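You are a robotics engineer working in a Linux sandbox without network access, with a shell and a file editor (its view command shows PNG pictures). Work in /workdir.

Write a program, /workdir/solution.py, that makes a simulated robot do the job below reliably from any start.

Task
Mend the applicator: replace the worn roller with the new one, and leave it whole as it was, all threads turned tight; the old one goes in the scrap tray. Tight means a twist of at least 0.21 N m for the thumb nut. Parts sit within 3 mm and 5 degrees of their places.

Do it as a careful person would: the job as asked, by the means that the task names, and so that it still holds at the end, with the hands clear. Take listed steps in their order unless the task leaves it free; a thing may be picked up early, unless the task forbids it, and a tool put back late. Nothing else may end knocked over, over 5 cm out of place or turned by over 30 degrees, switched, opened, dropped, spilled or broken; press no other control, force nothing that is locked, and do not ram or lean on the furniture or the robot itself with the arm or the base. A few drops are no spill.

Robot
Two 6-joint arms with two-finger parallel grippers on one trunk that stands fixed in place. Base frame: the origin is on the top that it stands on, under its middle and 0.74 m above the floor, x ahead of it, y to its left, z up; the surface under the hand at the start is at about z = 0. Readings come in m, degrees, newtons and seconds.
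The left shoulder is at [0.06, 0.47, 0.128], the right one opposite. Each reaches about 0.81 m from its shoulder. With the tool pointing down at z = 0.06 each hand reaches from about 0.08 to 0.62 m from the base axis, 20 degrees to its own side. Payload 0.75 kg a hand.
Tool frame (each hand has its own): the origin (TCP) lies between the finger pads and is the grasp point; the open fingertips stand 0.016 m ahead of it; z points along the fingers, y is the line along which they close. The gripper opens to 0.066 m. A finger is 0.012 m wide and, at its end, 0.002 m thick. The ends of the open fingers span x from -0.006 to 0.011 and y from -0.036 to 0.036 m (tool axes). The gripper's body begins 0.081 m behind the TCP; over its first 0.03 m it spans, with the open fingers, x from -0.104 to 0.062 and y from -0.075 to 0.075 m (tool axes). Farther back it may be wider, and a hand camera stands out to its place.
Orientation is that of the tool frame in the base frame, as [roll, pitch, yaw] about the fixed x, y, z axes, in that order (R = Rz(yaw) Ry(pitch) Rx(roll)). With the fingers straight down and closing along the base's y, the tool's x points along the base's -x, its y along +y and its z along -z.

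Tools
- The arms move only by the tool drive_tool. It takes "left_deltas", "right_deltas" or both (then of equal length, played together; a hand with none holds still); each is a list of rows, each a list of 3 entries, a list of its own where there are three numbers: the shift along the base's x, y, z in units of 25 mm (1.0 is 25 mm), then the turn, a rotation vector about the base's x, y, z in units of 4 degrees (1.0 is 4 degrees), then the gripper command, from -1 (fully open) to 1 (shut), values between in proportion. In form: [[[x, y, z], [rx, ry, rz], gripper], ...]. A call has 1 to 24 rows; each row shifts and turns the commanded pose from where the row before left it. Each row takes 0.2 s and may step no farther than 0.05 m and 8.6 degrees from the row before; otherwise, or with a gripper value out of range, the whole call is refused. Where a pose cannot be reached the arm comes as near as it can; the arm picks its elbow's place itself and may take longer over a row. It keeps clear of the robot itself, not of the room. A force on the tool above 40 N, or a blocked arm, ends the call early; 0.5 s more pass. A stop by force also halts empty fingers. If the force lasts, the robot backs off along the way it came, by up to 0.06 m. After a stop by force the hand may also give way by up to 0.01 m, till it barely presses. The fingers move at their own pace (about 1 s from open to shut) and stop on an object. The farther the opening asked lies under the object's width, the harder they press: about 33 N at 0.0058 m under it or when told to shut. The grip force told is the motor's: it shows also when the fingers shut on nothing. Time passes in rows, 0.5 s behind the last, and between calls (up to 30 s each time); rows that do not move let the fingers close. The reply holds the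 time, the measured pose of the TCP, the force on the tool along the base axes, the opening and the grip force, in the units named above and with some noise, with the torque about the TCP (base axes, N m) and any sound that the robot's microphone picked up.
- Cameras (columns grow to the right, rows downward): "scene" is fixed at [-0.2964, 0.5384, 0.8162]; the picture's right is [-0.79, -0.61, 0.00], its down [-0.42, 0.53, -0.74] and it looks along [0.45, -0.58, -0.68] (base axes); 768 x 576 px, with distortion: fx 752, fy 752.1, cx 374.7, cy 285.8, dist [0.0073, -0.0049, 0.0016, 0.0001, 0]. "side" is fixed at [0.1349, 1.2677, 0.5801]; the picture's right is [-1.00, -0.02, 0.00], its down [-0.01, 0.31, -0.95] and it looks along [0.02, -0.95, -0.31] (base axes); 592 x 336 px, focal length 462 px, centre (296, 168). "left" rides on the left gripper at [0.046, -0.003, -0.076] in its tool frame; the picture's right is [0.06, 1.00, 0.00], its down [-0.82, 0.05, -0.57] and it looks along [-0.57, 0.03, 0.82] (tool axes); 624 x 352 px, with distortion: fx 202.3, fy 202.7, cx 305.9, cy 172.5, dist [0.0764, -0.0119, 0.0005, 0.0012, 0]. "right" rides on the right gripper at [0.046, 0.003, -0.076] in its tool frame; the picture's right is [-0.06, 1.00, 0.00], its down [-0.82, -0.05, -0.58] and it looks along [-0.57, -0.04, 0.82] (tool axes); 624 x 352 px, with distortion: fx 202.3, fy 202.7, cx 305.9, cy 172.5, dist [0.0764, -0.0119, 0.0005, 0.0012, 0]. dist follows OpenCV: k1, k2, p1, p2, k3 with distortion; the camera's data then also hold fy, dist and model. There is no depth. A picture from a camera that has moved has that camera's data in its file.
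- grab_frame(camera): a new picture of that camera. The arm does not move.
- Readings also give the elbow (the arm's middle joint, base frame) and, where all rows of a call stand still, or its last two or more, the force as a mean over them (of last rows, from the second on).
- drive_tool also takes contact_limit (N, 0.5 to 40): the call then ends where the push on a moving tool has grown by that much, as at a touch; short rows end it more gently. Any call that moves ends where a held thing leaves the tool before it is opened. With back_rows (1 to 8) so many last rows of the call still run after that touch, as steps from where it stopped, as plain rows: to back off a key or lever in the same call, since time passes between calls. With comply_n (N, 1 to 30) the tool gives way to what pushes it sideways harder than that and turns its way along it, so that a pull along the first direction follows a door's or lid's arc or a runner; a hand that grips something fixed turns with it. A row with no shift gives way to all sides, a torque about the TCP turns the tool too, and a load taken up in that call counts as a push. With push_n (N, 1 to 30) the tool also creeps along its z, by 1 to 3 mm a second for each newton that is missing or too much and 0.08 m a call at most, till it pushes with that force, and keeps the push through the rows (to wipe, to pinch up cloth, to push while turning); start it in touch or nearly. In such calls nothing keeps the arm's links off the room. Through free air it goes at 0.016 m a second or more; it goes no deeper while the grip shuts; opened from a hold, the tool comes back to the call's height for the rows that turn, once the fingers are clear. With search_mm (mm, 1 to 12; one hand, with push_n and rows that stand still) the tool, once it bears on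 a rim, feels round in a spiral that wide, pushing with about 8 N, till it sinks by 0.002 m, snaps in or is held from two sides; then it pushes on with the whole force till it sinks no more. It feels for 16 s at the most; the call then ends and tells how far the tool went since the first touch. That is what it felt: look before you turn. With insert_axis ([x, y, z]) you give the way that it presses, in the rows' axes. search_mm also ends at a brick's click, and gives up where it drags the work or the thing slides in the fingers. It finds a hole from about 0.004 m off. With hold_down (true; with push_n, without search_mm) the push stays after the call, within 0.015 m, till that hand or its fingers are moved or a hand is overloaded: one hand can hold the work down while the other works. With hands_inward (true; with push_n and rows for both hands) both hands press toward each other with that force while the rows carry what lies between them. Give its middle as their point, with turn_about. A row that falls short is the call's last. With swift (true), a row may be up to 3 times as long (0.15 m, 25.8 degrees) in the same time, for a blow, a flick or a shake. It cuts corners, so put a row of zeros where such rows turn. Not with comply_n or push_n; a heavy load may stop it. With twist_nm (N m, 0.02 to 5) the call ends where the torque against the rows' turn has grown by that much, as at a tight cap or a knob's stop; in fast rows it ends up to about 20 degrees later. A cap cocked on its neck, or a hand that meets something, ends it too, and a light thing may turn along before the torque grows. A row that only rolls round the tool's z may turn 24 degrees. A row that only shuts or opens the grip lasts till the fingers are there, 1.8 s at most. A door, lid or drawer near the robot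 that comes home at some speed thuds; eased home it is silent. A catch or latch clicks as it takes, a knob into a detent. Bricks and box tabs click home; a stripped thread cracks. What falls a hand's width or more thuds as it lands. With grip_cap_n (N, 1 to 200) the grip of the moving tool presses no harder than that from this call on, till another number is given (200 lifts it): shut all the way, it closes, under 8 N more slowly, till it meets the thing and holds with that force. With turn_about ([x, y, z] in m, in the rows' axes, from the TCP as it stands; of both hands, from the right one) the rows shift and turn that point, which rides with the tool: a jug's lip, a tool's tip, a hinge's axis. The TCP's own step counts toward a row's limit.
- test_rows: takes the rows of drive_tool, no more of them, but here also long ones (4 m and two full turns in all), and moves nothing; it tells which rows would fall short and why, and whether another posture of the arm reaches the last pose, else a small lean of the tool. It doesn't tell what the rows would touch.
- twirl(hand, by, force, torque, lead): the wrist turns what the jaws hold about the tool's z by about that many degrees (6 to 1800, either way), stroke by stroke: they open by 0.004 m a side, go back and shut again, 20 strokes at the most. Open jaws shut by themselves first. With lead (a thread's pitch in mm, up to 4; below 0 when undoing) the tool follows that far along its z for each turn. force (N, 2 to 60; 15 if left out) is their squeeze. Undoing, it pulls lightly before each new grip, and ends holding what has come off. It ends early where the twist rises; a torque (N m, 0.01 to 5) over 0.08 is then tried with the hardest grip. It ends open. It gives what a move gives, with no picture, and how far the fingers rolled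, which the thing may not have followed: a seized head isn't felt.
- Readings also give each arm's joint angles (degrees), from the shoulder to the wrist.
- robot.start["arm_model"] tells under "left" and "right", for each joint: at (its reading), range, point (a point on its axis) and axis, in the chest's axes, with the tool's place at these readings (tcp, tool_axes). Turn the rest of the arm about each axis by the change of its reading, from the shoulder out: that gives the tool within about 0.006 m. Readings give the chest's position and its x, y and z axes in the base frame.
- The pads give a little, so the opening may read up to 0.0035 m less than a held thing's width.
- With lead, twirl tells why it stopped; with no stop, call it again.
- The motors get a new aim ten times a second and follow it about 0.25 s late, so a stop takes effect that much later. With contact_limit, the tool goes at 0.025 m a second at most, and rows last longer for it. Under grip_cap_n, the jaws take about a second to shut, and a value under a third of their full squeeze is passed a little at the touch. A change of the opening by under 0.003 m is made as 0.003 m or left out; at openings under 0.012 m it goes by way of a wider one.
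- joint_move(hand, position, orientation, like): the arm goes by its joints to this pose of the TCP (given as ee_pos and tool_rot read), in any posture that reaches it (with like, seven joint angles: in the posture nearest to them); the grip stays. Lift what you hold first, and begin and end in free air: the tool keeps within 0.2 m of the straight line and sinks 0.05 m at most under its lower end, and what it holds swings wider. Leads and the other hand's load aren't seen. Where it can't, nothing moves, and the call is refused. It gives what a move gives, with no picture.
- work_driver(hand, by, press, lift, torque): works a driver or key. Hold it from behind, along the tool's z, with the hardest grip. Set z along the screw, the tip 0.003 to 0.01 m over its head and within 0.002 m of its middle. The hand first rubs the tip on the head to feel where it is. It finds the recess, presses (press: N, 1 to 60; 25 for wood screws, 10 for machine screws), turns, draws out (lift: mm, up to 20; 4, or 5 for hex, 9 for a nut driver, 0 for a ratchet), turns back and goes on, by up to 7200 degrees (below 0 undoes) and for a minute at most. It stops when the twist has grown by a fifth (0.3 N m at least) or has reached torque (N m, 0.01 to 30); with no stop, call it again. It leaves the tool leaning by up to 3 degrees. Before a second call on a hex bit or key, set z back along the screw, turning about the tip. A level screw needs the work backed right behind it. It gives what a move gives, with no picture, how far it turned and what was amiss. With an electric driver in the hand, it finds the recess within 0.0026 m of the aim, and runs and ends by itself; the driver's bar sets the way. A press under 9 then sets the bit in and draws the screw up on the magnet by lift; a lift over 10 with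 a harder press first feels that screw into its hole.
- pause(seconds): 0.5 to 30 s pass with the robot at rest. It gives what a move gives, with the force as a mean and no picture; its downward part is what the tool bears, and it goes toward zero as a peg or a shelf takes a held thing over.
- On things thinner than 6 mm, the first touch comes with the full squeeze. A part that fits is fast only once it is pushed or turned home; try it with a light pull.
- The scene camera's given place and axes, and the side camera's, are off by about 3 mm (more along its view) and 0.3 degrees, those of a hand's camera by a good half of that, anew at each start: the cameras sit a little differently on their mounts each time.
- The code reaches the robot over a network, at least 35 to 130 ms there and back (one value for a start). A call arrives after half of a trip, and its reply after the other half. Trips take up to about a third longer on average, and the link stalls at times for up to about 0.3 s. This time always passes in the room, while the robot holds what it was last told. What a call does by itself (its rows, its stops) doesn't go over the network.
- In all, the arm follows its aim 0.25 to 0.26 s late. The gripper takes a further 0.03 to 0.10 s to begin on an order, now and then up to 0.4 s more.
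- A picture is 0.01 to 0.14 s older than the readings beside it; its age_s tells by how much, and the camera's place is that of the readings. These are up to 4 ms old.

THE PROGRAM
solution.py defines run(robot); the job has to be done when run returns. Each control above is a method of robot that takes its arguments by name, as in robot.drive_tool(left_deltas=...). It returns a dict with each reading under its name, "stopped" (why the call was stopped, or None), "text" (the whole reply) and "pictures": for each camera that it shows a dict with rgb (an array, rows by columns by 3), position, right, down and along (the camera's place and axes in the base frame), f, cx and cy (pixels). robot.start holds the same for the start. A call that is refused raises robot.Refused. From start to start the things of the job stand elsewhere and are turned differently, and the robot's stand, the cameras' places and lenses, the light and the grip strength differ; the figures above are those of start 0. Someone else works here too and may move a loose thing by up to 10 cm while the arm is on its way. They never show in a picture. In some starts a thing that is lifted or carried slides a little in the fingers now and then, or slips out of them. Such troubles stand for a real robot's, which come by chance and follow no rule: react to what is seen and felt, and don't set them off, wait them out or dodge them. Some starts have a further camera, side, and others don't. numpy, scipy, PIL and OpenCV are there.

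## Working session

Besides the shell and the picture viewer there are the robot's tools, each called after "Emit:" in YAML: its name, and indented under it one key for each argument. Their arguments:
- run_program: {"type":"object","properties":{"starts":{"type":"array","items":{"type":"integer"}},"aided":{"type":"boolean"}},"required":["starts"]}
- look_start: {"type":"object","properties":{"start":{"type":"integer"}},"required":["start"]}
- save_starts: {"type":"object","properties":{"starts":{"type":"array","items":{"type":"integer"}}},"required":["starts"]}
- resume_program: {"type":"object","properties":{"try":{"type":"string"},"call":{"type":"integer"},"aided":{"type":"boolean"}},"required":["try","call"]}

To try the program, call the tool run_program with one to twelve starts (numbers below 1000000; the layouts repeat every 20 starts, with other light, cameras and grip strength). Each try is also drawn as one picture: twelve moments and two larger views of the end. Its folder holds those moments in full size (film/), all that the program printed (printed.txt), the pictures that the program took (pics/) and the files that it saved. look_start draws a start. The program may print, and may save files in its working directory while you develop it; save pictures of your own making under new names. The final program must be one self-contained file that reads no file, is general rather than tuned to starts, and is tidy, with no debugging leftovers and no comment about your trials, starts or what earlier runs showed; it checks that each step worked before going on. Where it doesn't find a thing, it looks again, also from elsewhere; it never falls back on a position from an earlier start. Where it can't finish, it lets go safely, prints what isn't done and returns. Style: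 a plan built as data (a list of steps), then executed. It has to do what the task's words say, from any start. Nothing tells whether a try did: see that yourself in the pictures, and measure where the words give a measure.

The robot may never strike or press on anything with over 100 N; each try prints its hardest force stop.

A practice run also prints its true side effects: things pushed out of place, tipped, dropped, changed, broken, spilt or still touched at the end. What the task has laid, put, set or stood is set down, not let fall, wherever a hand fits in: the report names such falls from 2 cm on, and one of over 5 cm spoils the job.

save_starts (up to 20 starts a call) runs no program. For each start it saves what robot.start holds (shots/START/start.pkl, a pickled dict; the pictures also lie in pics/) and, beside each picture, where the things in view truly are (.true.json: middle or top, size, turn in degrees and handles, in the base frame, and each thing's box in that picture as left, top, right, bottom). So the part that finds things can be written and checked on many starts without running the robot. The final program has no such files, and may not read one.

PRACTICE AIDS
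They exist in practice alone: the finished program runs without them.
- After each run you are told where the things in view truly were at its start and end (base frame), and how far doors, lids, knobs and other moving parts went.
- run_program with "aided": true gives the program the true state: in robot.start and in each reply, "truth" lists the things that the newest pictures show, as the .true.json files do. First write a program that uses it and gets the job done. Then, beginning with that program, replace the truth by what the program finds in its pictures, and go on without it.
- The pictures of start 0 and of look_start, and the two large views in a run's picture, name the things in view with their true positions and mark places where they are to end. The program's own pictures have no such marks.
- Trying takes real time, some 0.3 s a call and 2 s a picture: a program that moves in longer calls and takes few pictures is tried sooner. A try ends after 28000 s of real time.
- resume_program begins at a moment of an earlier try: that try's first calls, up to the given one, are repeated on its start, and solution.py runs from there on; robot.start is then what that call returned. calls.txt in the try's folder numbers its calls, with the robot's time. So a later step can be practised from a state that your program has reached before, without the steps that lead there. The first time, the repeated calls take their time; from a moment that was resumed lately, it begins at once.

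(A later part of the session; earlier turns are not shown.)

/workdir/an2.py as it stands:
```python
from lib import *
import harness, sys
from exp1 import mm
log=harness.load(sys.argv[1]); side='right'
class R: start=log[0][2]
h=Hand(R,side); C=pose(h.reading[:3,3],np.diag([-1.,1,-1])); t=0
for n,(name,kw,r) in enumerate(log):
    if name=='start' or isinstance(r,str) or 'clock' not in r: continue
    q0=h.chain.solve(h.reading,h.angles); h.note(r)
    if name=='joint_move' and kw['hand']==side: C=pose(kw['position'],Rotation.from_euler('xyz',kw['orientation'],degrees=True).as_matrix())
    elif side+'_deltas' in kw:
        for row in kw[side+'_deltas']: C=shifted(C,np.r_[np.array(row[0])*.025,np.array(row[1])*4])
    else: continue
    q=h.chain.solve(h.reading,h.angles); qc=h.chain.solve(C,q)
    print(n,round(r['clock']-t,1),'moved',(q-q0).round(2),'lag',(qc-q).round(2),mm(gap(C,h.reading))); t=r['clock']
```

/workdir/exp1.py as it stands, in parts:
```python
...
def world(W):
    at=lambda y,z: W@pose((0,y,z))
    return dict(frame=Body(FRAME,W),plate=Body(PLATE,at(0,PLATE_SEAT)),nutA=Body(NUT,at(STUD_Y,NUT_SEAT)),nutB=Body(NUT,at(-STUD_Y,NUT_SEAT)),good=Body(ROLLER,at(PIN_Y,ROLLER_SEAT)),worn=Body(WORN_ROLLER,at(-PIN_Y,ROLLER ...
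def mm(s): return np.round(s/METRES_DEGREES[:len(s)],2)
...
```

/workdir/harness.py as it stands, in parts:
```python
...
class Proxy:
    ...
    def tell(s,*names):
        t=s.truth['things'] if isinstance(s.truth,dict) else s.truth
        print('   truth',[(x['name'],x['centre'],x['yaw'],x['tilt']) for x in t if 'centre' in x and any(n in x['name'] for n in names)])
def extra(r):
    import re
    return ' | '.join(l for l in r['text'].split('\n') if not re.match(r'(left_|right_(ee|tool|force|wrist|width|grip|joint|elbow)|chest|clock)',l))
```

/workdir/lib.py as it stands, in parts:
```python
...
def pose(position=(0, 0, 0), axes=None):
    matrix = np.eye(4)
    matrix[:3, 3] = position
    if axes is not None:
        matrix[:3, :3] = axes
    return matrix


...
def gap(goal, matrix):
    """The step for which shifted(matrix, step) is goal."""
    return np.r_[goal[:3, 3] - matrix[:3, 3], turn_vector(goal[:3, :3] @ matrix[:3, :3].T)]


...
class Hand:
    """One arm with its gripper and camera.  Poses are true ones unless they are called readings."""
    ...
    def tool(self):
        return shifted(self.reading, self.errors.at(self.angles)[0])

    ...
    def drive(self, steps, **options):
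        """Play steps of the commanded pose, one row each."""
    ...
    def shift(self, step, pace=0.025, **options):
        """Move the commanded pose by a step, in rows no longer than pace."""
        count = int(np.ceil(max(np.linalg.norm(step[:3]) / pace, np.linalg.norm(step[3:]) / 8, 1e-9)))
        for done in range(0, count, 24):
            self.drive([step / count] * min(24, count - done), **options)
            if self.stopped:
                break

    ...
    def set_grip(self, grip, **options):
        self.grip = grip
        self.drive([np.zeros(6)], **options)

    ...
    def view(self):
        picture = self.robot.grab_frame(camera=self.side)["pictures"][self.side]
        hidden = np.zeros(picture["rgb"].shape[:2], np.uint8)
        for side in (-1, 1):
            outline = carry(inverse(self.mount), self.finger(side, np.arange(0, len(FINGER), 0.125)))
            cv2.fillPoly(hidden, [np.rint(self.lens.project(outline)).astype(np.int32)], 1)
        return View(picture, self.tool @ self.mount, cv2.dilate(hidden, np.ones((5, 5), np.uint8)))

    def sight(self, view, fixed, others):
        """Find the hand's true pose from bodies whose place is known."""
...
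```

Emit:
resume_program:
  try: "005_start0"
  call: 32
  aided: true

```text
start 0: the program ran to its end; ended at 132 s after 57 calls; force stops 0; side effects: wj head nut is still touched; picture: runs/006_start0/film.png
truly, at the start (base frame, m): side plate middle [0.18, -0.15, 0.083], turned -90.0 degrees; roller middle [0.18, -0.09, 0.047], turned -90.0 degrees; brass guide middle [0.18, -0.15, 0.047], turned -90.0 degrees; roller middle [0.332, 0.112, 0.028], turned 179.0 degrees; thumb nut middle [0.18, -0.035, 0.097], turned -90.0 degrees; thumb nut middle [0.18, -0.265, 0.097], turned -90.0 degrees; worn roller middle [0.18, -0.21, 0.047], turned -90.0 degrees; scrap tray top [0.2, 0.215, 0.004], turned -90.0 degrees; taped stock carton middle [0.53, 0.36, 0.05], turned -92.0 degrees; leaflet middle [0.507, -0.101, 0.133], turned -82.0 degrees; scrap tray middle [0.2, 0.215, 0.018], turned -90.0 degrees
truly, at the end (base frame, m): side plate middle [0.18, -0.15, 0.083], turned -90.0 degrees; roller middle [0.18, -0.09, 0.047], turned -90.0 degrees; brass guide middle [0.18, -0.15, 0.047], turned -90.0 degrees; roller middle [0.332, 0.112, 0.028], turned 179.0 degrees; thumb nut middle [0.18, -0.035, 0.097], turned -90.0 degrees; thumb nut middle [0.18, -0.265, 0.103], turned 54.0 degrees; worn roller middle [0.18, -0.21, 0.047], turned -90.0 degrees; scrap tray top [0.2, 0.215, 0.004], turned -90.0 degrees; scrap tray middle [0.2, 0.215, 0.018], turned -90.0 degrees; leaflet middle [0.507, -0.101, 0.133], turned -82.0 degrees; taped stock carton middle [0.53, 0.36, 0.05], turned -92.0 degrees; white sock roll middle [-0.06, -0.61, 0.031], turned -79.0 degrees
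33 free t 80.4 tool [ 180.88 -267.31  143.31] tilt [-0.6 -1.2] q6 -29.9 lag [-0.9  2.4  6.8  1.2 -0.6  0.3] w 0.0292 F [-0.1  0.9 -3.2] T 0.0  right joints allow a turn about the tool's z of: [200.0, -140.0]
74 a t 117.9 tool [ 179.99 -264.04  148.98] tilt [-0.2 -0.4] q6 -164.8 lag [-0.  -1.  -0.9  0.4 -0.2 -0.2] w 0.0281 F [-0.7 -0.8  1.3] T 0.0  right joints allow a turn about the tool's z of: [340.0, -10.0]
75 b t 118.7 tool [ 180.17 -264.5   132.93] tilt [-0.  -0.3] q6 -164.4 lag [-0.2 -0.6 -2.9  0.3 -0.   0.2] w 0.0281 F [-0.1  0.3  1.1] T 0.0  right joints allow a turn about the tool's z of: [340.0, -10.0]
76 look 176 0.96 jump [ 0.2   0.25  0.08  0.01 -0.16 -0.03]
   truth [('thumb nut', [0.18, -0.035, 0.097], -90.0, 0), ('thumb nut', [0.18, -0.265, 0.121], 28.0, 1)]
82 c t 124.1 tool [ 179.95 -265.3   116.95] tilt [-0.  -0.2] q6 -164.7 lag [ 0.7 -0.4  2.   0.6 -0.1  0.1] w 0.0277 F [-1.1  1.9 -1.4] T -0.01  right joints allow a turn about the tool's z of: [340.0, -10.0]
83 look 183 0.98 jump [ 0.05 -0.05  0.29 -0.02 -0.07  0.  ]
   truth [('thumb nut', [0.18, -0.035, 0.097], -90.0, 0), ('thumb nut', [0.18, -0.265, 0.105], 25.0, 2)]
84 push t 126.8 tool [ 179.94 -265.07  116.44] tilt [ 0.1 -0.1] q6 -164.8 lag [0. 0. 0. 0. 0. 0.] w 0.0277 F [-2.   2.   1.1] T 0.03  right_mean force: [-1.48, 0.45, 5.16] | right joints allow a turn about the tool's z of: [340.0, -10.0]
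85 look 184 0.99 jump [-0.    0.04  0.06 -0.03 -0.02 -0.06]
   truth [('thumb nut', [0.18, -0.035, 0.097], -90.0, 0), ('thumb nut', [0.18, -0.265, 0.105], 25.0, 0)]
86 turn t 130.8 tool [ 179.84 -265.34  114.62] tilt [-0.8  0.1] q6 163.6 lag [0. 0. 0. 0. 0. 0.] w 0.0277 F [-1.6 -0.4  2.9] T 0.05  right joints allow a turn about the tool's z of: [10.0, -340.0]
87 look 171 0.99 jump [ 0.21  0.18  0.12  0.03 -0.01 -0.02]
   truth [('thumb nut', [0.18, -0.035, 0.097], -90.0, 0), ('thumb nut', [0.18, -0.265, 0.103], 54.0, 0)]
88 pull t 132.0 tool [ 180.04 -265.15  114.95] tilt [-0.8  0.1] q6 163.7 lag [ 0.   0.   7.8  0.1 -0.   0.1] w 0.0274 F [  4.8   7.5 -22.2] T 0.08  right joints allow a turn about the tool's z of: [10.0, -340.0]
89 look 172 1.0 jump [-0.02  0.09 -0.05 -0.01  0.04  0.04]
   truth [('thumb nut', [0.18, -0.035, 0.097], -90.0, 0), ('thumb nut', [0.18, -0.265, 0.103], 54.0, 0)]
```

```bash
cd /workdir; tail -3 runs/006_start0/calls.txt; python3 an2.py runs/006_start0 | sed -n '27,90p'
```

```text
87 130.9 s grab_frame
88 132.0 s drive_tool
89 132.2 s grab_frame
31 3.5 moved [-8.47  0.36  2.28 -0.36 -3.52 81.02] lag [ 0.14 -0.51  0.57  0.09 -0.46  0.83] [-1.57 -0.54 -0.74  0.42 -0.18 -0.68]
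33 4.4 moved [  8.45  -0.17  -0.31   0.05   1.22 -80.62] lag [ 0.42 -1.   -0.51  0.04  0.16  0.14] [-0.88  2.41  6.79  1.21 -0.6   0.26]
34 0.8 moved [ 0.23 -0.11 -0.2  -0.53 -0.07 -1.03] lag [ 0.26 -0.79 -0.2  -0.3  -0.27  0.22] [ 0.69  1.61  4.46  1.   -0.84  0.15]
35 0.8 moved [ 0.07  0.08 -0.15 -0.32 -0.04 -0.44] lag [ 0.48 -0.58  0.46 -0.27 -0.53  0.35] [-1.26  0.14  0.25  0.49 -0.53  0.26]
36 1.0 moved [ 0.53  0.51  0.02  0.06 -0.26 -0.06] lag [ 0.24 -0.58  0.63  0.18 -0.57  0.3 ] [-2.07 -0.36 -0.71  0.57 -0.09 -0.06]
37 0.9 moved [-0.62  0.02  0.27 -0.53 -0.25  0.14] lag [-0.04 -0.5   0.46 -0.2  -0.23  0.46] [-0.05 -1.79 -0.11  0.19 -0.31 -0.41]
38 0.9 moved [ 0.    0.01  0.09 -0.02  0.15  0.3 ] lag [-0.14 -0.3   0.56  0.02 -0.18  0.25] [-0.64 -2.29 -1.52 -0.04  0.05 -0.38]
39 0.8 moved [-0.08  0.23  0.12  0.08  0.3   0.19] lag [-0.17 -0.43  0.54  0.24 -0.19  0.35] [-1.16 -1.94 -0.93  0.2   0.15 -0.58]
40 0.8 moved [-0.98 -0.04  0.12 -0.05 -0.53  0.57] lag [-0.1  -1.28  0.62 -0.19 -0.57  0.27] [ 0.19 -1.74  2.37  1.02 -0.75 -0.26]
41 0.8 moved [ 0.55 -0.03 -0.01  0.01  0.1   0.64] lag [-0.14 -1.54  0.32 -0.   -0.17 -0.26] [-0.17 -1.54  4.89  1.2  -0.65  0.13]
42 0.9 moved [ 0.1  -0.53  0.03  0.22  0.16  0.12] lag [ 0.07 -1.28 -0.22  0.07 -0.15 -0.16] [ 0.14  1.36  6.56  1.48 -0.72  0.22]
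43 0.8 moved [-0.09 -0.4  -0.01  0.18 -0.08 -0.14] lag [-0.14 -1.1   0.29  0.18 -0.26  0.19] [-0.47 -0.8   3.13  1.03 -0.35 -0.36]
44 0.8 moved [-0.55 -0.28  0.22  0.37 -0.55 -0.11] lag [ 0.11 -1.12  0.37  0.01 -0.2   0.5 ] [-1.15 -1.02  2.85  0.88 -0.45 -0.38]
45 0.9 moved [-0.09 -0.63  0.27  0.03 -0.06  0.31] lag [-0.   -0.99  0.29  0.08  0.17  0.5 ] [-1.36 -1.94  2.61  0.54 -0.2  -0.54]
46 0.8 moved [-0.49 -0.14 -0.    0.89  0.08  0.26] lag [ 0.29 -1.04 -0.2   0.09 -0.03  0.37] [-0.93  1.43  5.4   1.17 -0.55 -0.1 ]
47 0.8 moved [ 0.28 -0.25 -0.1   0.13  0.55  0.21] lag [ 0.31 -0.97 -0.41  0.05 -0.09  0.36] [-0.31  2.48  6.21  1.33 -0.67 -0.06]
48 0.9 moved [ 0.44  0.04 -0.46  0.05  0.56  0.09] lag [ 0.37 -0.51 -0.26  0.1  -0.14  0.36] [-0.9   2.33  3.5   0.87 -0.35 -0.01]
49 0.8 moved [ 0.72  0.02 -0.04 -0.04  0.9  -0.32] lag [ 0.16 -0.84  0.68 -0.04 -0.13  0.18] [-1.96 -2.51  0.01  0.25 -0.17 -0.  ]
50 0.8 moved [ 0.35  0.    0.01 -0.33  0.13 -0.27] lag [ 0.31 -0.93  0.17 -0.21 -0.16  0.25] [-0.77 -0.19  3.05  0.75 -0.61  0.13]
51 0.9 moved [ 0.42 -0.03  0.   -0.35  0.4  -0.11] lag [ 0.18 -1.   -0.14 -0.15 -0.07 -0.16] [ 0.04  0.61  4.83  0.99 -0.68  0.38]
52 0.8 moved [ 0.13  0.   -0.95  0.08 -0.   -0.9 ] lag [-0.07 -0.67 -0.08  0.29 -0.29 -0.17] [-0.12  1.27  3.23  1.05 -0.23  0.04]
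53 0.8 moved [-0.37 -0.01 -0.02  0.34 -0.54 -0.92] lag [-0.01 -0.17 -0.16  0.16 -0.25  0.25] [ 0.25  1.62  1.53  0.6  -0.13 -0.28]
54 0.9 moved [-0.09  0.63 -0.15  0.08 -0.03  0.59] lag [-0.11 -0.6  -0.2   0.37 -0.33  0.17] [ 0.13  1.99  3.56  1.18 -0.2  -0.35]
55 0.8 moved [-0.95 -0.12 -0.2   0.35 -0.03  0.27] lag [-0.05 -1.35 -0.11  0.11 -0.21  0.42] [ 0.11  0.6   6.36  1.55 -0.7  -0.48]
56 0.8 moved [-0.69 -0.18 -0.28  0.62  0.25  0.04] lag [ 0.16 -0.67 -0.13 -0.03  0.05  0.51] [-0.45  0.4   3.55  0.67 -0.39 -0.35]
57 0.9 moved [-0.04  0.64 -0.32 -0.3   0.56  0.21] lag [ 0.1  -0.82  0.09 -0.22 -0.01  0.8 ] [-0.1  -0.83  3.06  0.58 -0.56 -0.64]
58 0.8 moved [ 0.11 -0.32 -0.07  0.11  0.03  0.68] lag [ 0.2  -1.39  0.35 -0.04 -0.23  0.33] [-1.36 -0.99  4.13  1.11 -0.65 -0.11]
59 0.8 moved [ 0.76 -0.11  0.04 -0.03 -0.48  0.69] lag [-0.06 -0.78  0.42  0.48 -0.26 -0.15] [-1.93 -0.65  1.14  0.76  0.11 -0.01]
60 0.8 moved [ 0.06  0.06  0.18  0.18 -0.14  0.02] lag [ 0.09 -0.54  0.54  0.1  -0.22  0.34] [-1.63 -1.45 -0.46  0.26 -0.02 -0.26]
61 0.9 moved [ 0.11  0.03  0.65 -0.36 -0.06  0.2 ] lag [ 0.29 -0.66  0.78 -0.03 -0.36  0.25] [-2.31 -1.9  -1.18  0.21 -0.14  0.07]
62 0.8 moved [-0.01  0.04  0.18 -0.31 -0.53 -0.51] lag [ 0.4  -1.21  0.71 -0.02 -0.33  0.25] [-2.71 -1.61  1.5   0.74 -0.41  0.17]
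63 0.8 moved [ 0.12 -0.02  0.25 -0.33 -0.29  0.03] lag [ 0.48 -1.29  0.66 -0.2  -0.33  0.12] [-2.36 -1.51  2.11  0.77 -0.61  0.43]
64 0.9 moved [ 0.11 -0.43  0.19 -0.06 -0.26 -0.06] lag [ 0.47 -1.14 -0.03 -0.34  0.12  0.39] [-1.05 -0.16  5.07  0.81 -0.79  0.17]
65 0.8 moved [-0.06  0.03 -0.03 -0.28  0.06 -0.19] lag [ 0.63 -0.67 -0.09 -0.16  0.15  0.67] [-1.95  0.8   3.37  0.52 -0.43 -0.01]
66 0.8 moved [ 0.33  0.09 -0.31 -0.15  0.5   0.24] lag [ 0.79 -0.55 -0.29 -0.31  0.16  0.72] [-1.69  1.81  3.91  0.53 -0.59  0.14]
67 0.9 moved [ 0.59  0.22 -0.29  0.3  -0.24 -0.17] lag [ 0.49 -0.46 -0.3   0.29 -0.53  0.39] [-1.32  4.21  3.55  1.31 -0.33  0.06]
68 0.8 moved [ 0.1   0.29 -0.14  0.49 -0.37 -0.4 ] lag [ 0.67 -0.25 -0.46  0.01 -0.26  0.48] [-1.22  4.15  3.53  0.91 -0.42  0.21]
69 0.8 moved [ 0.34  0.39 -0.11  0.33 -0.43 -0.02] lag [ 0.42 -0.34 -0.44  0.18 -0.34  0.4 ] [-0.74  4.    3.82  1.11 -0.34 -0.01]
70 0.9 moved [ 0.06 -0.01 -0.03  0.13  0.42 -0.5 ] lag [ 0.06 -1.23  0.07  0.36  0.16 -0.  ] [-1.91 -0.61  4.9   1.06 -0.14 -0.04]
71 0.8 moved [-0.26 -0.1   0.05  0.51  0.21 -0.41] lag [ 0.21 -1.23  0.12  0.05  0.05  0.31] [-1.52 -0.62  4.67  0.98 -0.44 -0.11]
72 0.8 moved [-0.2  -0.21 -0.05 -0.03  0.7  -0.22] lag [ 0.2  -1.32  0.45 -0.12 -0.13  0.21] [-1.46 -1.8   3.31  0.85 -0.55  0.03]
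73 0.9 moved [ 0.16  0.01  0.09 -0.06 -0.01  0.18] lag [ 0.35 -1.24  0.67 -0.26 -0.42  0.34] [-1.56 -1.7   1.89  0.79 -0.67  0.1 ]
74 4.0 moved [  -0.79    0.22    0.29   -1.12   -0.22 -134.02] lag [-0.11 -0.42  0.54 -0.01 -0.56  0.09] [-0.01 -0.98 -0.93  0.39 -0.21 -0.16]
75 0.8 moved [ 0.02  0.79  2.54 -0.13 -3.51  0.37] lag [-0.12 -0.09  0.67  0.12 -0.84 -0.28] [-0.22 -0.55 -2.94  0.27 -0.    0.17]
77 1.3 moved [-0.14  0.3   1.32  0.21 -1.62 -0.73] lag [-0.05 -0.15  0.37 -0.03 -0.54  0.32] [ 0.21 -0.2  -1.14  0.3  -0.17 -0.32]
78 0.8 moved [ 0.16  0.48  0.68 -0.17 -1.18  0.9 ] lag [-0.26 -0.1   0.47  0.12 -0.7  -0.29] [ 0.53 -0.44 -1.84  0.34 -0.05  0.03]
79 0.8 moved [ 0.02  0.21  0.38 -0.01 -0.59 -0.04] lag [-0.4  -0.2   0.39  0.2  -0.59 -0.59] [ 0.82 -0.6  -1.07  0.41 -0.01  0.15]
80 0.9 moved [-0.26  0.03  0.    0.25 -0.04 -0.97] lag [-0.26 -0.34  0.32  0.03 -0.44  0.03] [ 0.76 -0.65 -0.1   0.43 -0.18 -0.29]
81 0.8 moved [ 0.08  0.03  0.   -0.12  0.03  0.62] lag [-0.33 -0.49  0.23  0.14 -0.29 -0.34] [ 0.7  -0.66  0.94  0.53 -0.14 -0.03]
82 0.8 moved [-0.01 -0.06  0.05  0.    0.01 -0.01] lag [-0.33 -0.57  0.08  0.18 -0.13 -0.46] [ 0.73 -0.36  1.98  0.59 -0.14  0.07]
84 2.7 moved [-0.01  0.02  0.15  0.08 -0.3  -0.22] lag [-0.32 -0.59 -0.07  0.1   0.18 -0.24] [ 0.83 -0.66  2.78  0.45 -0.14 -0.13]
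86 4.0 moved [ -0.59   0.24   0.1    0.73  -0.14 328.59] lag [ 0.08 -0.76 -0.23 -0.35  0.41  0.87] [ 0.73 -0.36  4.38  0.4  -0.58 -0.68]
88 1.2 moved [ 0.03  0.05 -0.09 -0.03  0.14  0.13] lag [ 0.05 -1.44 -1.26 -0.28  2.    0.64] [ 0.73 -0.36 12.18  0.5  -0.6  -0.58]
```

```bash
cd /workdir && cat > exp3.py <<'E'
from lib import *
import exp1, exp2, harness, io, contextlib
from exp1 import mm, world
from harness import extra
def restore(robot,mod):
    hands={}
    oi=Hand.__init__
    def init(s,r,side): oi(s,r,side); hands[side]=s
    Hand.__init__=init
    with contextlib.redirect_stdout(io.StringIO()): mod.run(robot)
    Hand.__init__=oi
    return hands['right'],hands['left']
def run(robot):
    h,L=restore(robot,exp2); X=0.18; W=pose((X,-0.15,0)); B=world(W)
    def st(tag): print(robot.n,tag,'t',robot.last.get('clock'),'tool',mm(h.tool[:3,3]),'tilt',np.round(h.tool[:2,2]*57.3,1),'q6',h.angles[5],'lag',mm(gap(h.command,h.reading)).round(1),'w',h.width,'F',h.force,'T',h.torque[2],h.stopped or '',extra(robot.last).split('right joints allow')[0])
    def look(names):
        v=h.view(); t0=h.tool
        f=h.sight(v,[B[n] for n in names],[B[n] for n in B if n not in names])
        print(robot.n,'look',f.edges,round(f.share,2),'jump',mm(gap(h.tool,t0))); return v
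    def roll(angle,rise,grip,step=23.9,first=1,**o):
        h.grip=grip; n=int(np.ceil(abs(angle)/step)); ax=-h.command[:3,2]
        h.drive([np.zeros(6)]*first+[np.r_[0,0,rise,ax*angle]/n]*n,**o)
    y=-0.265
    h.shift(np.r_[0,0,-0.010,0,0,0]); st('down')
    for k in range(4):
        try: roll(330,0,-0.35,step=70,swift=True)
        except robot.Refused as e: print(e); roll(330,0,-0.35)
        st('back')
        roll(-330,-0.00115,1,twist_nm=0.08); st('turn')
    look(['frame','plate']); robot.tell('nut')
    for k in range(3):
        roll(h.angles[5]+165,0,-0.35); st('back'); h.set_grip(1)
        while h.angles[5]<130:
            roll(-60,-0.0002,1,step=6,first=0,twist_nm=0.06); st('slow')
            if h.stopped: break
        if h.stopped: break
    look(['frame','plate']); robot.tell('nut')
    for k in range(40):
        roll(-3,0,1,first=0); st('step')
        if abs(h.torque[2])>1.6 or h.angles[5]>170 or 'crack' in h.text: break
    look(['frame','plate']); robot.tell('nut')
E
cat > solution.py <<'E'
import sys; sys.path.insert(0,'/workdir')
import harness, exp3
def run(robot): exp3.run(harness.Proxy(robot,'/workdir/runs/006_start0',89))
E
```

```text
(no output)
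```

Emit:
resume_program:
  try: "006_start0"
  call: 89
  aided: true

```text
start 0: the program ran to its end; ended at 219 s after 60 calls; force stops 0; side effects: wj side plate is still touched; wj head nut is still touched; picture: runs/007_start0/film.png
truly, at the start (base frame, m): side plate middle [0.18, -0.15, 0.083], turned -90.0 degrees; roller middle [0.18, -0.09, 0.047], turned -90.0 degrees; brass guide middle [0.18, -0.15, 0.047], turned -90.0 degrees; roller middle [0.332, 0.112, 0.028], turned 179.0 degrees; thumb nut middle [0.18, -0.035, 0.097], turned -90.0 degrees; thumb nut middle [0.18, -0.265, 0.097], turned -90.0 degrees; worn roller middle [0.18, -0.21, 0.047], turned -90.0 degrees; scrap tray top [0.2, 0.215, 0.004], turned -90.0 degrees; taped stock carton middle [0.53, 0.36, 0.05], turned -92.0 degrees; leaflet middle [0.507, -0.101, 0.133], turned -82.0 degrees; scrap tray middle [0.2, 0.215, 0.018], turned -90.0 degrees
truly, at the end (base frame, m): side plate middle [0.179, -0.15, 0.083], turned -90.0 degrees; roller middle [0.18, -0.09, 0.047], turned -90.0 degrees; brass guide middle [0.18, -0.15, 0.047], turned -90.0 degrees; roller middle [0.332, 0.112, 0.028], turned 179.0 degrees; thumb nut middle [0.18, -0.035, 0.097], turned -90.0 degrees; thumb nut middle [0.18, -0.265, 0.098], turned 12.0 degrees; worn roller middle [0.18, -0.21, 0.047], turned -90.0 degrees; scrap tray top [0.2, 0.215, 0.004], turned -90.0 degrees; scrap tray middle [0.2, 0.215, 0.018], turned -90.0 degrees; leaflet middle [0.507, -0.101, 0.133], turned -82.0 degrees; taped stock carton middle [0.53, 0.36, 0.05], turned -92.0 degrees; white sock roll middle [-0.06, -0.61, 0.031], turned -79.0 degrees

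133 step t 206.6 tool [ 180.   -264.95  103.73] tilt [-0.6 -1.4] q6 -20.3 lag [-0.1 -0.6  0.3  0.4  0.5 -0.9] w 0.0274 F [-0.1 -0.7 -0.2] T 0.01  
134 step t 207.5 tool [ 179.97 -264.96  103.73] tilt [-0.6 -1.4] q6 -17.2 lag [-0.1 -0.6  0.3  0.4  0.6 -0.8] w 0.0274 F [0.4 0.6 0.7] T 0.02  
135 step t 208.3 tool [ 180.05 -264.95  103.72] tilt [-0.5 -1.4] q6 -14.0 lag [-0.2 -0.6  0.3  0.4  0.6 -0.5] w 0.0274 F [ 0.3 -0.8 -0.3] T -0.02  
136 step t 209.1 tool [ 180.02 -264.88  103.72] tilt [-0.5 -1.5] q6 -10.9 lag [-0.2 -0.7  0.3  0.5  0.6 -0.5] w 0.0274 F [ 0.  -1.7  0.4] T 0.03  
137 step t 210.0 tool [ 179.99 -264.95  103.73] tilt [-0.6 -1.5] q6 -8.5 lag [-0.2 -0.6  0.3  0.6  0.6 -1.1] w 0.0274 F [-0.8 -1.  -0.1] T 0.05  
138 step t 210.8 tool [ 179.96 -264.85  103.63] tilt [-0.6 -1.5] q6 -5.1 lag [-0.2 -0.7  0.4  0.5  0.6 -0.8] w 0.0274 F [-0.3 -1.9 -0.3] T 0.03  
139 step t 211.6 tool [ 179.94 -264.96  103.62] tilt [-0.6 -1.5] q6 -2.1 lag [-0.2 -0.6  0.4  0.6  0.6 -0.7] w 0.0274 F [ 0.1 -0.6 -0.1] T 0.07  
140 step t 212.5 tool [ 179.92 -264.84  103.63] tilt [-0.6 -1.6] q6 1.1 lag [-0.2 -0.7  0.4  0.6  0.6 -0.5] w 0.0274 F [ 0.4 -1.5  0.2] T 0.04  
141 step t 213.3 tool [ 179.88 -264.84  103.73] tilt [-0.6 -1.6] q6 4.1 lag [-0.2 -0.7  0.3  0.6  0.6 -0.6] w 0.0274 F [ 2.4  1.9 -1.3] T 0.0  
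142 step t 214.1 tool [ 179.86 -264.93  103.73] tilt [-0.6 -1.5] q6 6.9 lag [-0.2 -0.6  0.3  0.6  0.6 -0.8] w 0.0274 F [ 0.5  0.1 -0.2] T 0.07  
143 step t 214.9 tool [ 179.84 -264.93  103.73] tilt [-0.7 -1.6] q6 9.7 lag [-0.2 -0.6  0.3  0.7  0.5 -1. ] w 0.0274 F [-0.1 -1.5  0.9] T 0.07  
144 step t 215.8 tool [ 179.82 -264.91  103.73] tilt [-0.6 -1.6] q6 12.9 lag [-0.2 -0.6  0.3  0.7  0.5 -0.9] w 0.0274 F [ 1.2 -1.9  0. ] T 0.02  
145 step t 216.6 tool [ 179.79 -264.9   103.73] tilt [-0.7 -1.6] q6 15.6 lag [-0.2 -0.6  0.3  0.8  0.5 -1.1] w 0.0274 F [-0.4 -0.8  0.6] T 0.03  
146 step t 217.5 tool [ 179.87 -264.88  103.74] tilt [-0.7 -1.7] q6 19.0 lag [-0.3 -0.6  0.3  0.8  0.5 -0.8] w 0.0274 F [ 0.5 -1.2 -0.3] T 0.08  
147 step t 218.4 tool [ 179.84 -264.83  103.77] tilt [-0.8 -1.7] q6 21.7 lag [-0.3 -0.6  0.3  0.8  0.4 -0.9] w 0.0274 F [ 1.  -0.6  1. ] T 0.05  
148 step t 219.2 tool [ 179.82 -264.93  103.75] tilt [-0.7 -1.7] q6 24.6 lag [-0.3 -0.5  0.3  0.8  0.4 -1.1] w 0.0274 F [ 0.3 -2.3 -0.5] T 0.07  
149 look 377 0.92 jump [-0.04 -0.09  0.03 -0.    0.03 -0.14]
   truth [('thumb nut', [0.18, -0.035, 0.097], -90.0, 0), ('thumb nut', [0.18, -0.265, 0.098], 12.0, 0)]
```

```bash
cd /workdir && head -50 runs/007_start0/printed.txt
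```

```text
90 down t 135.7 tool [ 180.08 -264.21  114.48] tilt [-0.2  0.4] q6 164.6 lag [ 0.  -1.  -1.9 -0.3  0.6  0.4] w 0.0281 F [ 0.5  0.9 10.8] T 0.0  
row 2 steps farther than a row can; nothing moved
92 back t 139.6 tool [ 181.73 -265.92  109.73] tilt [-0.3 -0.8] q6 -164.7 lag [-1.6  0.8  3.2  0.7  0.4  1.1] w 0.0443 F [2.  2.  0.7] T 0.01  
93 turn t 145.6 tool [ 180.14 -265.16  108.83] tilt [-0.9 -0. ] q6 163.5 lag [ 0.   0.1  2.8  0.2 -0.1 -0.1] w 0.0274 F [0.2 1.6 5.2] T 0.03  
row 2 steps farther than a row can; nothing moved
95 back t 149.6 tool [ 182.06 -265.97  107.18] tilt [-0.4 -1. ] q6 -165.0 lag [-1.9  0.9  4.6  1.   0.2  0.9] w 0.0446 F [1.1 1.8 0. ] T -0.04  
96 turn t 154.4 tool [ 180.86 -262.93  106.  ] tilt [-0.7  0.2] q6 163.8 lag [-0.6 -2.2  4.4 -0.1  0.  -0.1] w 0.0277 F [2.7 7.4 0.5] T -0.01  
row 2 steps farther than a row can; nothing moved
98 back t 158.4 tool [ 181.78 -265.61  106.77] tilt [-0.4 -0.9] q6 -164.9 lag [-1.6  0.5  3.9  0.9  0.2  0.9] w 0.0446 F [ 1.4  2.5 -1.2] T 0.03  
99 turn t 163.5 tool [ 180.14 -264.79  105.22] tilt [-0.9 -0. ] q6 163.6 lag [ 0.1 -0.3  4.   0.2 -0.1 -0.1] w 0.0292 F [1.4 4.  0. ] T 0.02  
row 2 steps farther than a row can; nothing moved
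101 back t 167.5 tool [ 182.8  -265.99  105.66] tilt [-0.3 -1. ] q6 -165.1 lag [-2.6  0.9  3.8  0.9  0.3  0.8] w 0.0443 F [1.6 3.  0.4] T -0.01  
102 turn t 173.7 tool [ 180.38 -263.14  104.51] tilt [-0.9  0. ] q6 163.7 lag [-0.1 -2.   3.6  0.1 -0.1 -0.2] w 0.0281 F [-0.1  3.8  1.2] T -0.02  
103 look 171 0.97 jump [ 0.06 -0.11  0.15 -0.01 -0.02  0.01]
   truth [('thumb nut', [0.18, -0.035, 0.097], -90.0, 0), ('thumb nut', [0.18, -0.265, 0.099], -163.0, 0)]
104 back t 178.1 tool [ 181.99 -265.88  104.82] tilt [-0.1 -1. ] q6 -163.8 lag [-1.7  0.6  3.6  0.9  0.5  0.4] w 0.0443 F [1.5 3.9 0. ] T -0.01  
106 slow t 183.6 tool [ 180.   -265.04  104.58] tilt [-0.6 -1. ] q6 -104.4 lag [ 0.4 -0.6  3.8  0.7  0.2 -0.2] w 0.0274 F [ 0.1  1.2 -0.5] T 0.07  
107 slow t 184.8 tool [ 180.06 -264.98  104.6 ] tilt [-0.7 -1.1] q6 -95.3 lag [0. 0. 0. 0. 0. 0.] w 0.0274 F [ 0.1 -0.2  1.8] T -0.06 stopped in row 4 (right hand): the torque grew by the amount asked; the commanded pose is now the measured one 
108 look 221 0.94 jump [ 0.29 -0.03 -0.46 -0.06  0.09  0.11]
   truth [('thumb nut', [0.18, -0.035, 0.097], -90.0, 0), ('thumb nut', [0.18, -0.265, 0.099], 130.0, 0)]
109 step t 186.2 tool [ 180.35 -265.03  104.14] tilt [-0.8 -1.1] q6 -93.5 lag [ 0.   0.   0.   0.  -0.  -1.2] w 0.0274 F [ 0.5 -1.2 -0.2] T 0.05  
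110 step t 187.1 tool [ 180.34 -265.05  104.14] tilt [-0.8 -1.1] q6 -90.3 lag [ 0.  0.  0. -0. -0. -1.] w 0.0274 F [0.5 0.2 2.6] T 0.04  
111 step t 187.9 tool [ 180.33 -265.05  104.16] tilt [-0.8 -1.1] q6 -87.2 lag [ 0.   0.   0.  -0.   0.  -0.8] w 0.0274 F [0.4 0.9 2.8] T 0.02  
112 step t 188.7 tool [ 180.33 -265.08  104.15] tilt [-0.9 -1.1] q6 -84.4 lag [ 0.  0.  0.  0. -0. -1.] w 0.0274 F [0.7 0.4 2.8] T 0.06  
113 step t 189.6 tool [ 180.32 -265.08  104.1 ] tilt [-0.7 -1.2] q6 -81.0 lag [ 0.  -0.1  0.   0.1  0.2 -1. ] w 0.0274 F [ 1.1  0.5 -0.2] T 0.05  
114 step t 190.4 tool [ 180.31 -265.07  104.11] tilt [-0.7 -1.1] q6 -78.3 lag [ 0.  -0.1  0.   0.   0.2 -1.1] w 0.0274 F [ 0.2  0.2 -0.4] T 0.06  
115 step t 191.2 tool [ 180.29 -265.09  104.01] tilt [-0.8 -1.2] q6 -74.6 lag [ 0.  -0.1  0.1  0.   0.1 -0.4] w 0.0274 F [2.3 1.4 1.8] T 0.01  
116 step t 192.1 tool [ 180.28 -265.12  104.01] tilt [-0.8 -1.1] q6 -72.3 lag [ 0.  -0.1  0.1  0.   0.2 -1.2] w 0.0274 F [-0.4 -0.9  0.2] T 0.05  
117 step t 192.9 tool [ 180.26 -265.12  104.06] tilt [-0.5 -1.3] q6 -68.7 lag [ 0.  -0.2  0.   0.1  0.4 -1. ] w 0.0274 F [ 0.8  0.8 -0.5] T 0.01  
118 step t 193.7 tool [ 180.25 -265.11  103.98] tilt [-0.7 -1.2] q6 -66.1 lag [ 0.  -0.2  0.1  0.1  0.2 -1.1] w 0.0274 F [0.5 1.3 0.1] T 0.1  
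119 step t 194.7 tool [ 180.23 -265.18  104.01] tilt [-0.8 -1.1] q6 -63.3 lag [ 0.  -0.1  0.1  0.   0.1 -1.1] w 0.0274 F [ 0.4  1.  -0.1] T 0.03  
120 step t 195.5 tool [ 180.2  -265.14  103.99] tilt [-0.7 -1.3] q6 -59.9 lag [ 0.  -0.2  0.1  0.2  0.3 -1. ] w 0.0274 F [ 0.3  0.5 -0.6] T 0.04  
121 step t 196.3 tool [ 180.19 -265.05  104.09] tilt [-0.7 -1.2] q6 -57.4 lag [ 0.  -0.3  0.   0.1  0.3 -1.6] w 0.0274 F [ 0.   1.1 -0.4] T 0.09  
122 step t 197.4 tool [ 180.16 -265.07  103.99] tilt [-0.7 -1.2] q6 -53.9 lag [ 0.  -0.3  0.1  0.1  0.3 -1. ] w 0.0274 F [-0.4 -1.3  0.2] T 0.04  
123 step t 198.2 tool [ 180.14 -265.11  103.97] tilt [-0.6 -1.3] q6 -50.9 lag [ 0.  -0.3  0.1  0.2  0.4 -1.2] w 0.0274 F [1.5 2.7 0.1] T 0.06  
124 step t 199.0 tool [ 180.12 -265.12  103.97] tilt [-0.7 -1.3] q6 -48.2 lag [ 0.  -0.3  0.1  0.2  0.4 -1.4] w 0.0274 F [2.4 4.1 0.4] T 0.07  
125 step t 199.9 tool [ 180.1  -265.13  103.97] tilt [-0.7 -1.2] q6 -44.7 lag [ 0.  -0.3  0.1  0.2  0.3 -1. ] w 0.0274 F [ 2.   2.6 -1.3] T 0.05  
126 step t 200.7 tool [ 180.07 -265.15  103.97] tilt [-0.7 -1.3] q6 -41.5 lag [ 0.  -0.3  0.1  0.2  0.4 -0.8] w 0.0274 F [ 1.   0.7 -0.3] T 0.02  
127 step t 201.5 tool [ 180.15 -265.17  103.95] tilt [-0.7 -1.3] q6 -38.6 lag [-0.1 -0.3  0.1  0.2  0.4 -0.9] w 0.0274 F [-0.1 -0.6  0.8] T 0.07  
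128 step t 202.4 tool [ 180.13 -265.19  103.95] tilt [-0.7 -1.3] q6 -35.6 lag [-0.1 -0.3  0.1  0.2  0.4 -1. ] w 0.0274 F [-0.6 -0.5 -0.8] T 0.06  
129 step t 203.2 tool [ 180.1  -264.91  103.74] tilt [-0.6 -1.3] q6 -32.5 lag [-0.1 -0.6  0.3  0.3  0.5 -1. ] w 0.0274 F [-0.3  0.1 -1.4] T 0.04  
130 step t 204.0 tool [ 180.08 -264.92  103.74] tilt [-0.6 -1.4] q6 -29.7 lag [-0.1 -0.6  0.3  0.3  0.5 -1.2] w 0.0274 F [ 1.  -0.9  1.2] T 0.08  
131 step t 205.0 tool [ 180.06 -264.95  103.72] tilt [-0.5 -1.4] q6 -26.3 lag [-0.1 -0.6  0.3  0.4  0.6 -0.8] w 0.0274 F [-0.1 -1.3  0.1] T 0.0  
132 step t 205.8 tool [ 180.03 -264.95  103.72] tilt [-0.5 -1.4] q6 -23.5 lag [-0.1 -0.6  0.3  0.4  0.6 -1. ] w 0.0274 F [-0.5 -0.2 -0.7] T 0.07  
133 step t 206.6 tool [ 180.   -264.95  103.73] tilt [-0.6 -1.4] q6 -20.3 lag [-0.1 -0.6  0.3  0.4  0.5 -0.9] w 0.0274 F [-0.1 -0.7 -0.2] T 0.01  
134 step t 207.5 tool [ 179.97 -264.96  103.73] tilt [-0.6 -1.4] q6 -17.2 lag [-0.1 -0.6  0.3  0.4  0.6 -0.8] w 0.0274 F [0.4 0.6 0.7] T 0.02  
135 step t 208.3 tool [ 180.05 -264.95  103.72] tilt [-0.5 -1.4] q6 -14.0 lag [-0.2 -0.6  0.3  0.4  0.6 -0.5] w 0.0274 F [ 0.3 -0.8 -0.3] T -0.02  
136 step t 209.1 tool [ 180.02 -264.88  103.72] tilt [-0.5 -1.5] q6 -10.9 lag [-0.2 -0.7  0.3  0.5  0.6 -0.5] w 0.0274 F [ 0.  -1.7  0.4] T 0.03  
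137 step t 210.0 tool [ 179.99 -264.95  103.73] tilt [-0.6 -1.5] q6 -8.5 lag [-0.2 -0.6  0.3  0.6  0.6 -1.1] w 0.0274 F [-0.8 -1.  -0.1] T 0.05  
138 step t 210.8 tool [ 179.96 -264.85  103.63] tilt [-0.6 -1.5] q6 -5.1 lag [-0.2 -0.7  0.4  0.5  0.6 -0.8] w 0.0274 F [-0.3 -1.9 -0.3] T 0.03  
```

```bash
cd /workdir && python3 - <<'E'
s=open('exp3.py').read()
i=s.index("    h.shift(np.r_[0,0,-0.010")
s=s[:i]+'''    h.shift(np.r_[0,0,-0.006,0,0,0]); st('down')
    for k in range(8):
        roll(h.angles[5]+165,0,-0.35); st('back')
        if k<4: roll(-330,-0.0011,1); st('turn'); continue
        roll(-330,-0.0008,1,step=15,twist_nm=0.12); st('slow')
        if h.stopped: break
    look(['frame','plate']); robot.tell('nut')
    h.drive([np.zeros(6)]*3); st('rest')
    if h.angles[5]>60: roll(h.angles[5]+100,0,-0.35); st('back'); h.set_grip(1)
    for k in range(45):
        roll(-2 if k<25 else -5,0,1,first=0); st('step')
        if abs(h.torque[2])>2.5 or h.angles[5]>170 or 'crack' in h.text: break
        if k%8==7: h.view(); robot.tell('nut')
    look(['frame','plate']); robot.tell('nut')
'''
open('exp3.py','w').write(s)
E
```

```text
(no output)
```

Emit:
resume_program:
  try: "006_start0"
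  call: 89
  aided: true

```text
start 0: the program ran to its end; ended at 226 s after 64 calls; force stops 1, the hardest at 43 N; side effects: wj head nut is still touched; picture: runs/008_start0/film.png
truly, at the start (base frame, m): side plate middle [0.18, -0.15, 0.083], turned -90.0 degrees; roller middle [0.18, -0.09, 0.047], turned -90.0 degrees; brass guide middle [0.18, -0.15, 0.047], turned -90.0 degrees; roller middle [0.332, 0.112, 0.028], turned 179.0 degrees; thumb nut middle [0.18, -0.035, 0.097], turned -90.0 degrees; thumb nut middle [0.18, -0.265, 0.097], turned -90.0 degrees; worn roller middle [0.18, -0.21, 0.047], turned -90.0 degrees; scrap tray top [0.2, 0.215, 0.004], turned -90.0 degrees; taped stock carton middle [0.53, 0.36, 0.05], turned -92.0 degrees; leaflet middle [0.507, -0.101, 0.133], turned -82.0 degrees; scrap tray middle [0.2, 0.215, 0.018], turned -90.0 degrees
truly, at the end (base frame, m): side plate middle [0.18, -0.15, 0.083], turned -90.0 degrees; roller middle [0.18, -0.09, 0.047], turned -90.0 degrees; brass guide middle [0.18, -0.15, 0.047], turned -90.0 degrees; roller middle [0.332, 0.112, 0.028], turned 179.0 degrees; thumb nut middle [0.18, -0.035, 0.097], turned -90.0 degrees; thumb nut middle [0.18, -0.265, 0.097], turned 7.0 degrees; worn roller middle [0.18, -0.21, 0.047], turned -90.0 degrees; scrap tray top [0.2, 0.215, 0.004], turned -90.0 degrees; scrap tray middle [0.2, 0.215, 0.018], turned -90.0 degrees; leaflet middle [0.507, -0.101, 0.133], turned -82.0 degrees; taped stock carton middle [0.53, 0.36, 0.05], turned -92.0 degrees; white sock roll middle [-0.06, -0.61, 0.031], turned -79.0 degrees
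5  
138 step t 214.8 tool [ 175.28 -258.3   107.92] tilt [-2.3 -0. ] q6 111.5 lag [ 5.6 -6.5 -0.2 -0.1 -0.2 -5.2] w 0.0266 F [-0.2  8.4 -0.1] T 0.41  
139 step t 215.6 tool [ 175.03 -257.42  107.91] tilt [-2.1  0.1] q6 115.7 lag [ 5.9 -7.4 -0.2 -0.2 -0.1 -6.1] w 0.0266 F [ 1.5 13.7 -5.9] T 0.52  
   truth [('thumb nut', [0.18, -0.035, 0.097], -90.0, 0), ('thumb nut', [0.18, -0.265, 0.097], 7.0, 0)]
141 step t 216.6 tool [ 174.7  -256.27  107.77] tilt [-2.1  0.3] q6 120.9 lag [ 6.3 -8.6 -0.1 -0.4 -0.1 -6.1] w 0.0263 F [-1.4 12.1 -2.2] T 0.54  
142 step t 217.4 tool [ 175.79 -254.44  107.67] tilt [-2.   0.5] q6 128.9 lag [  5.3 -10.4   0.   -0.7   0.   -3. ] w 0.0245 F [ 1.5 17.6 -7.7] T 0.05  
143 step t 218.2 tool [ 176.48 -253.25  108.13] tilt [-1.7  0.8] q6 133.4 lag [  4.7 -11.6  -0.5  -1.1   0.2  -3.5] w 0.023 F [ 2.  18.5 -4.1] T 0.11  
144 step t 219.1 tool [ 177.44 -251.87  108.01] tilt [-1.7  0.9] q6 138.0 lag [  3.8 -13.   -0.4  -1.1   0.3  -3.8] w 0.022 F [  5.5  21.6 -10.4] T 0.23  
145 step t 220.1 tool [ 177.8  -251.18  108.1 ] tilt [-1.7  1. ] q6 142.4 lag [  3.5 -13.7  -0.5  -1.2   0.3  -4.4] w 0.0209 F [  5.6  22.1 -11.9] T 0.25  
146 step t 220.9 tool [ 178.43 -250.6   108.97] tilt [-1.6  1. ] q6 146.4 lag [  2.9 -14.3  -1.4  -1.2   0.4  -5.4] w 0.0205 F [  7.3  23.  -11.6] T 0.4  
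147 step t 221.8 tool [ 181.06 -248.49  110.32] tilt [-1.1  1.6] q6 154.4 lag [  0.4 -16.4  -2.8  -1.9   0.8  -2.3] w 0.0166 F [ 11.5  28.  -15.5] T -0.1  
148 step t 222.6 tool [ 182.6  -247.68  111.1 ] tilt [-1.   1.8] q6 157.1 lag [ -1.1 -17.2  -3.6  -2.1   0.9  -4.4] w 0.0137 F [ 14.   30.9 -16.5] T 0.29  
   truth [('thumb nut', [0.18, -0.035, 0.097], -90.0, 0), ('thumb nut', [0.18, -0.265, 0.097], 7.0, 0)]
150 step t 223.6 tool [ 183.88 -247.29  111.35] tilt [-0.7  2.1] q6 162.5 lag [ -2.3 -17.6  -3.9  -2.4   1.1  -3.9] w 0.0119 F [15.5 30.1 -6.2] T 0.22  
151 step t 224.4 tool [ 185.02 -246.99  111.24] tilt [-0.6  2.2] q6 166.9 lag [ -3.4 -17.9  -3.8  -2.4   1.2  -4.4] w 0.0108 F [ 14.4  32.  -10.7] T 0.28  
152 step t 225.5 tool [ 190.3  -247.91  112.38] tilt [0.1 2.3] q6 172.6 lag [0. 0. 0. 0. 0. 0.] w 0.0 F [-0.3 -1.8  0.2] T 0.01 stopped in row 1 (right hand): the force on the tool passed its limit at 43 N (the readings are from after the stop); the commanded pose is now the measured one 
153 look 220 0.98 jump [-0.04  0.09  0.46 -0.03  0.02 -0.07]
   truth [('thumb nut', [0.18, -0.035, 0.097], -90.0, 0), ('thumb nut', [0.18, -0.265, 0.097], 7.0, 0)]
```

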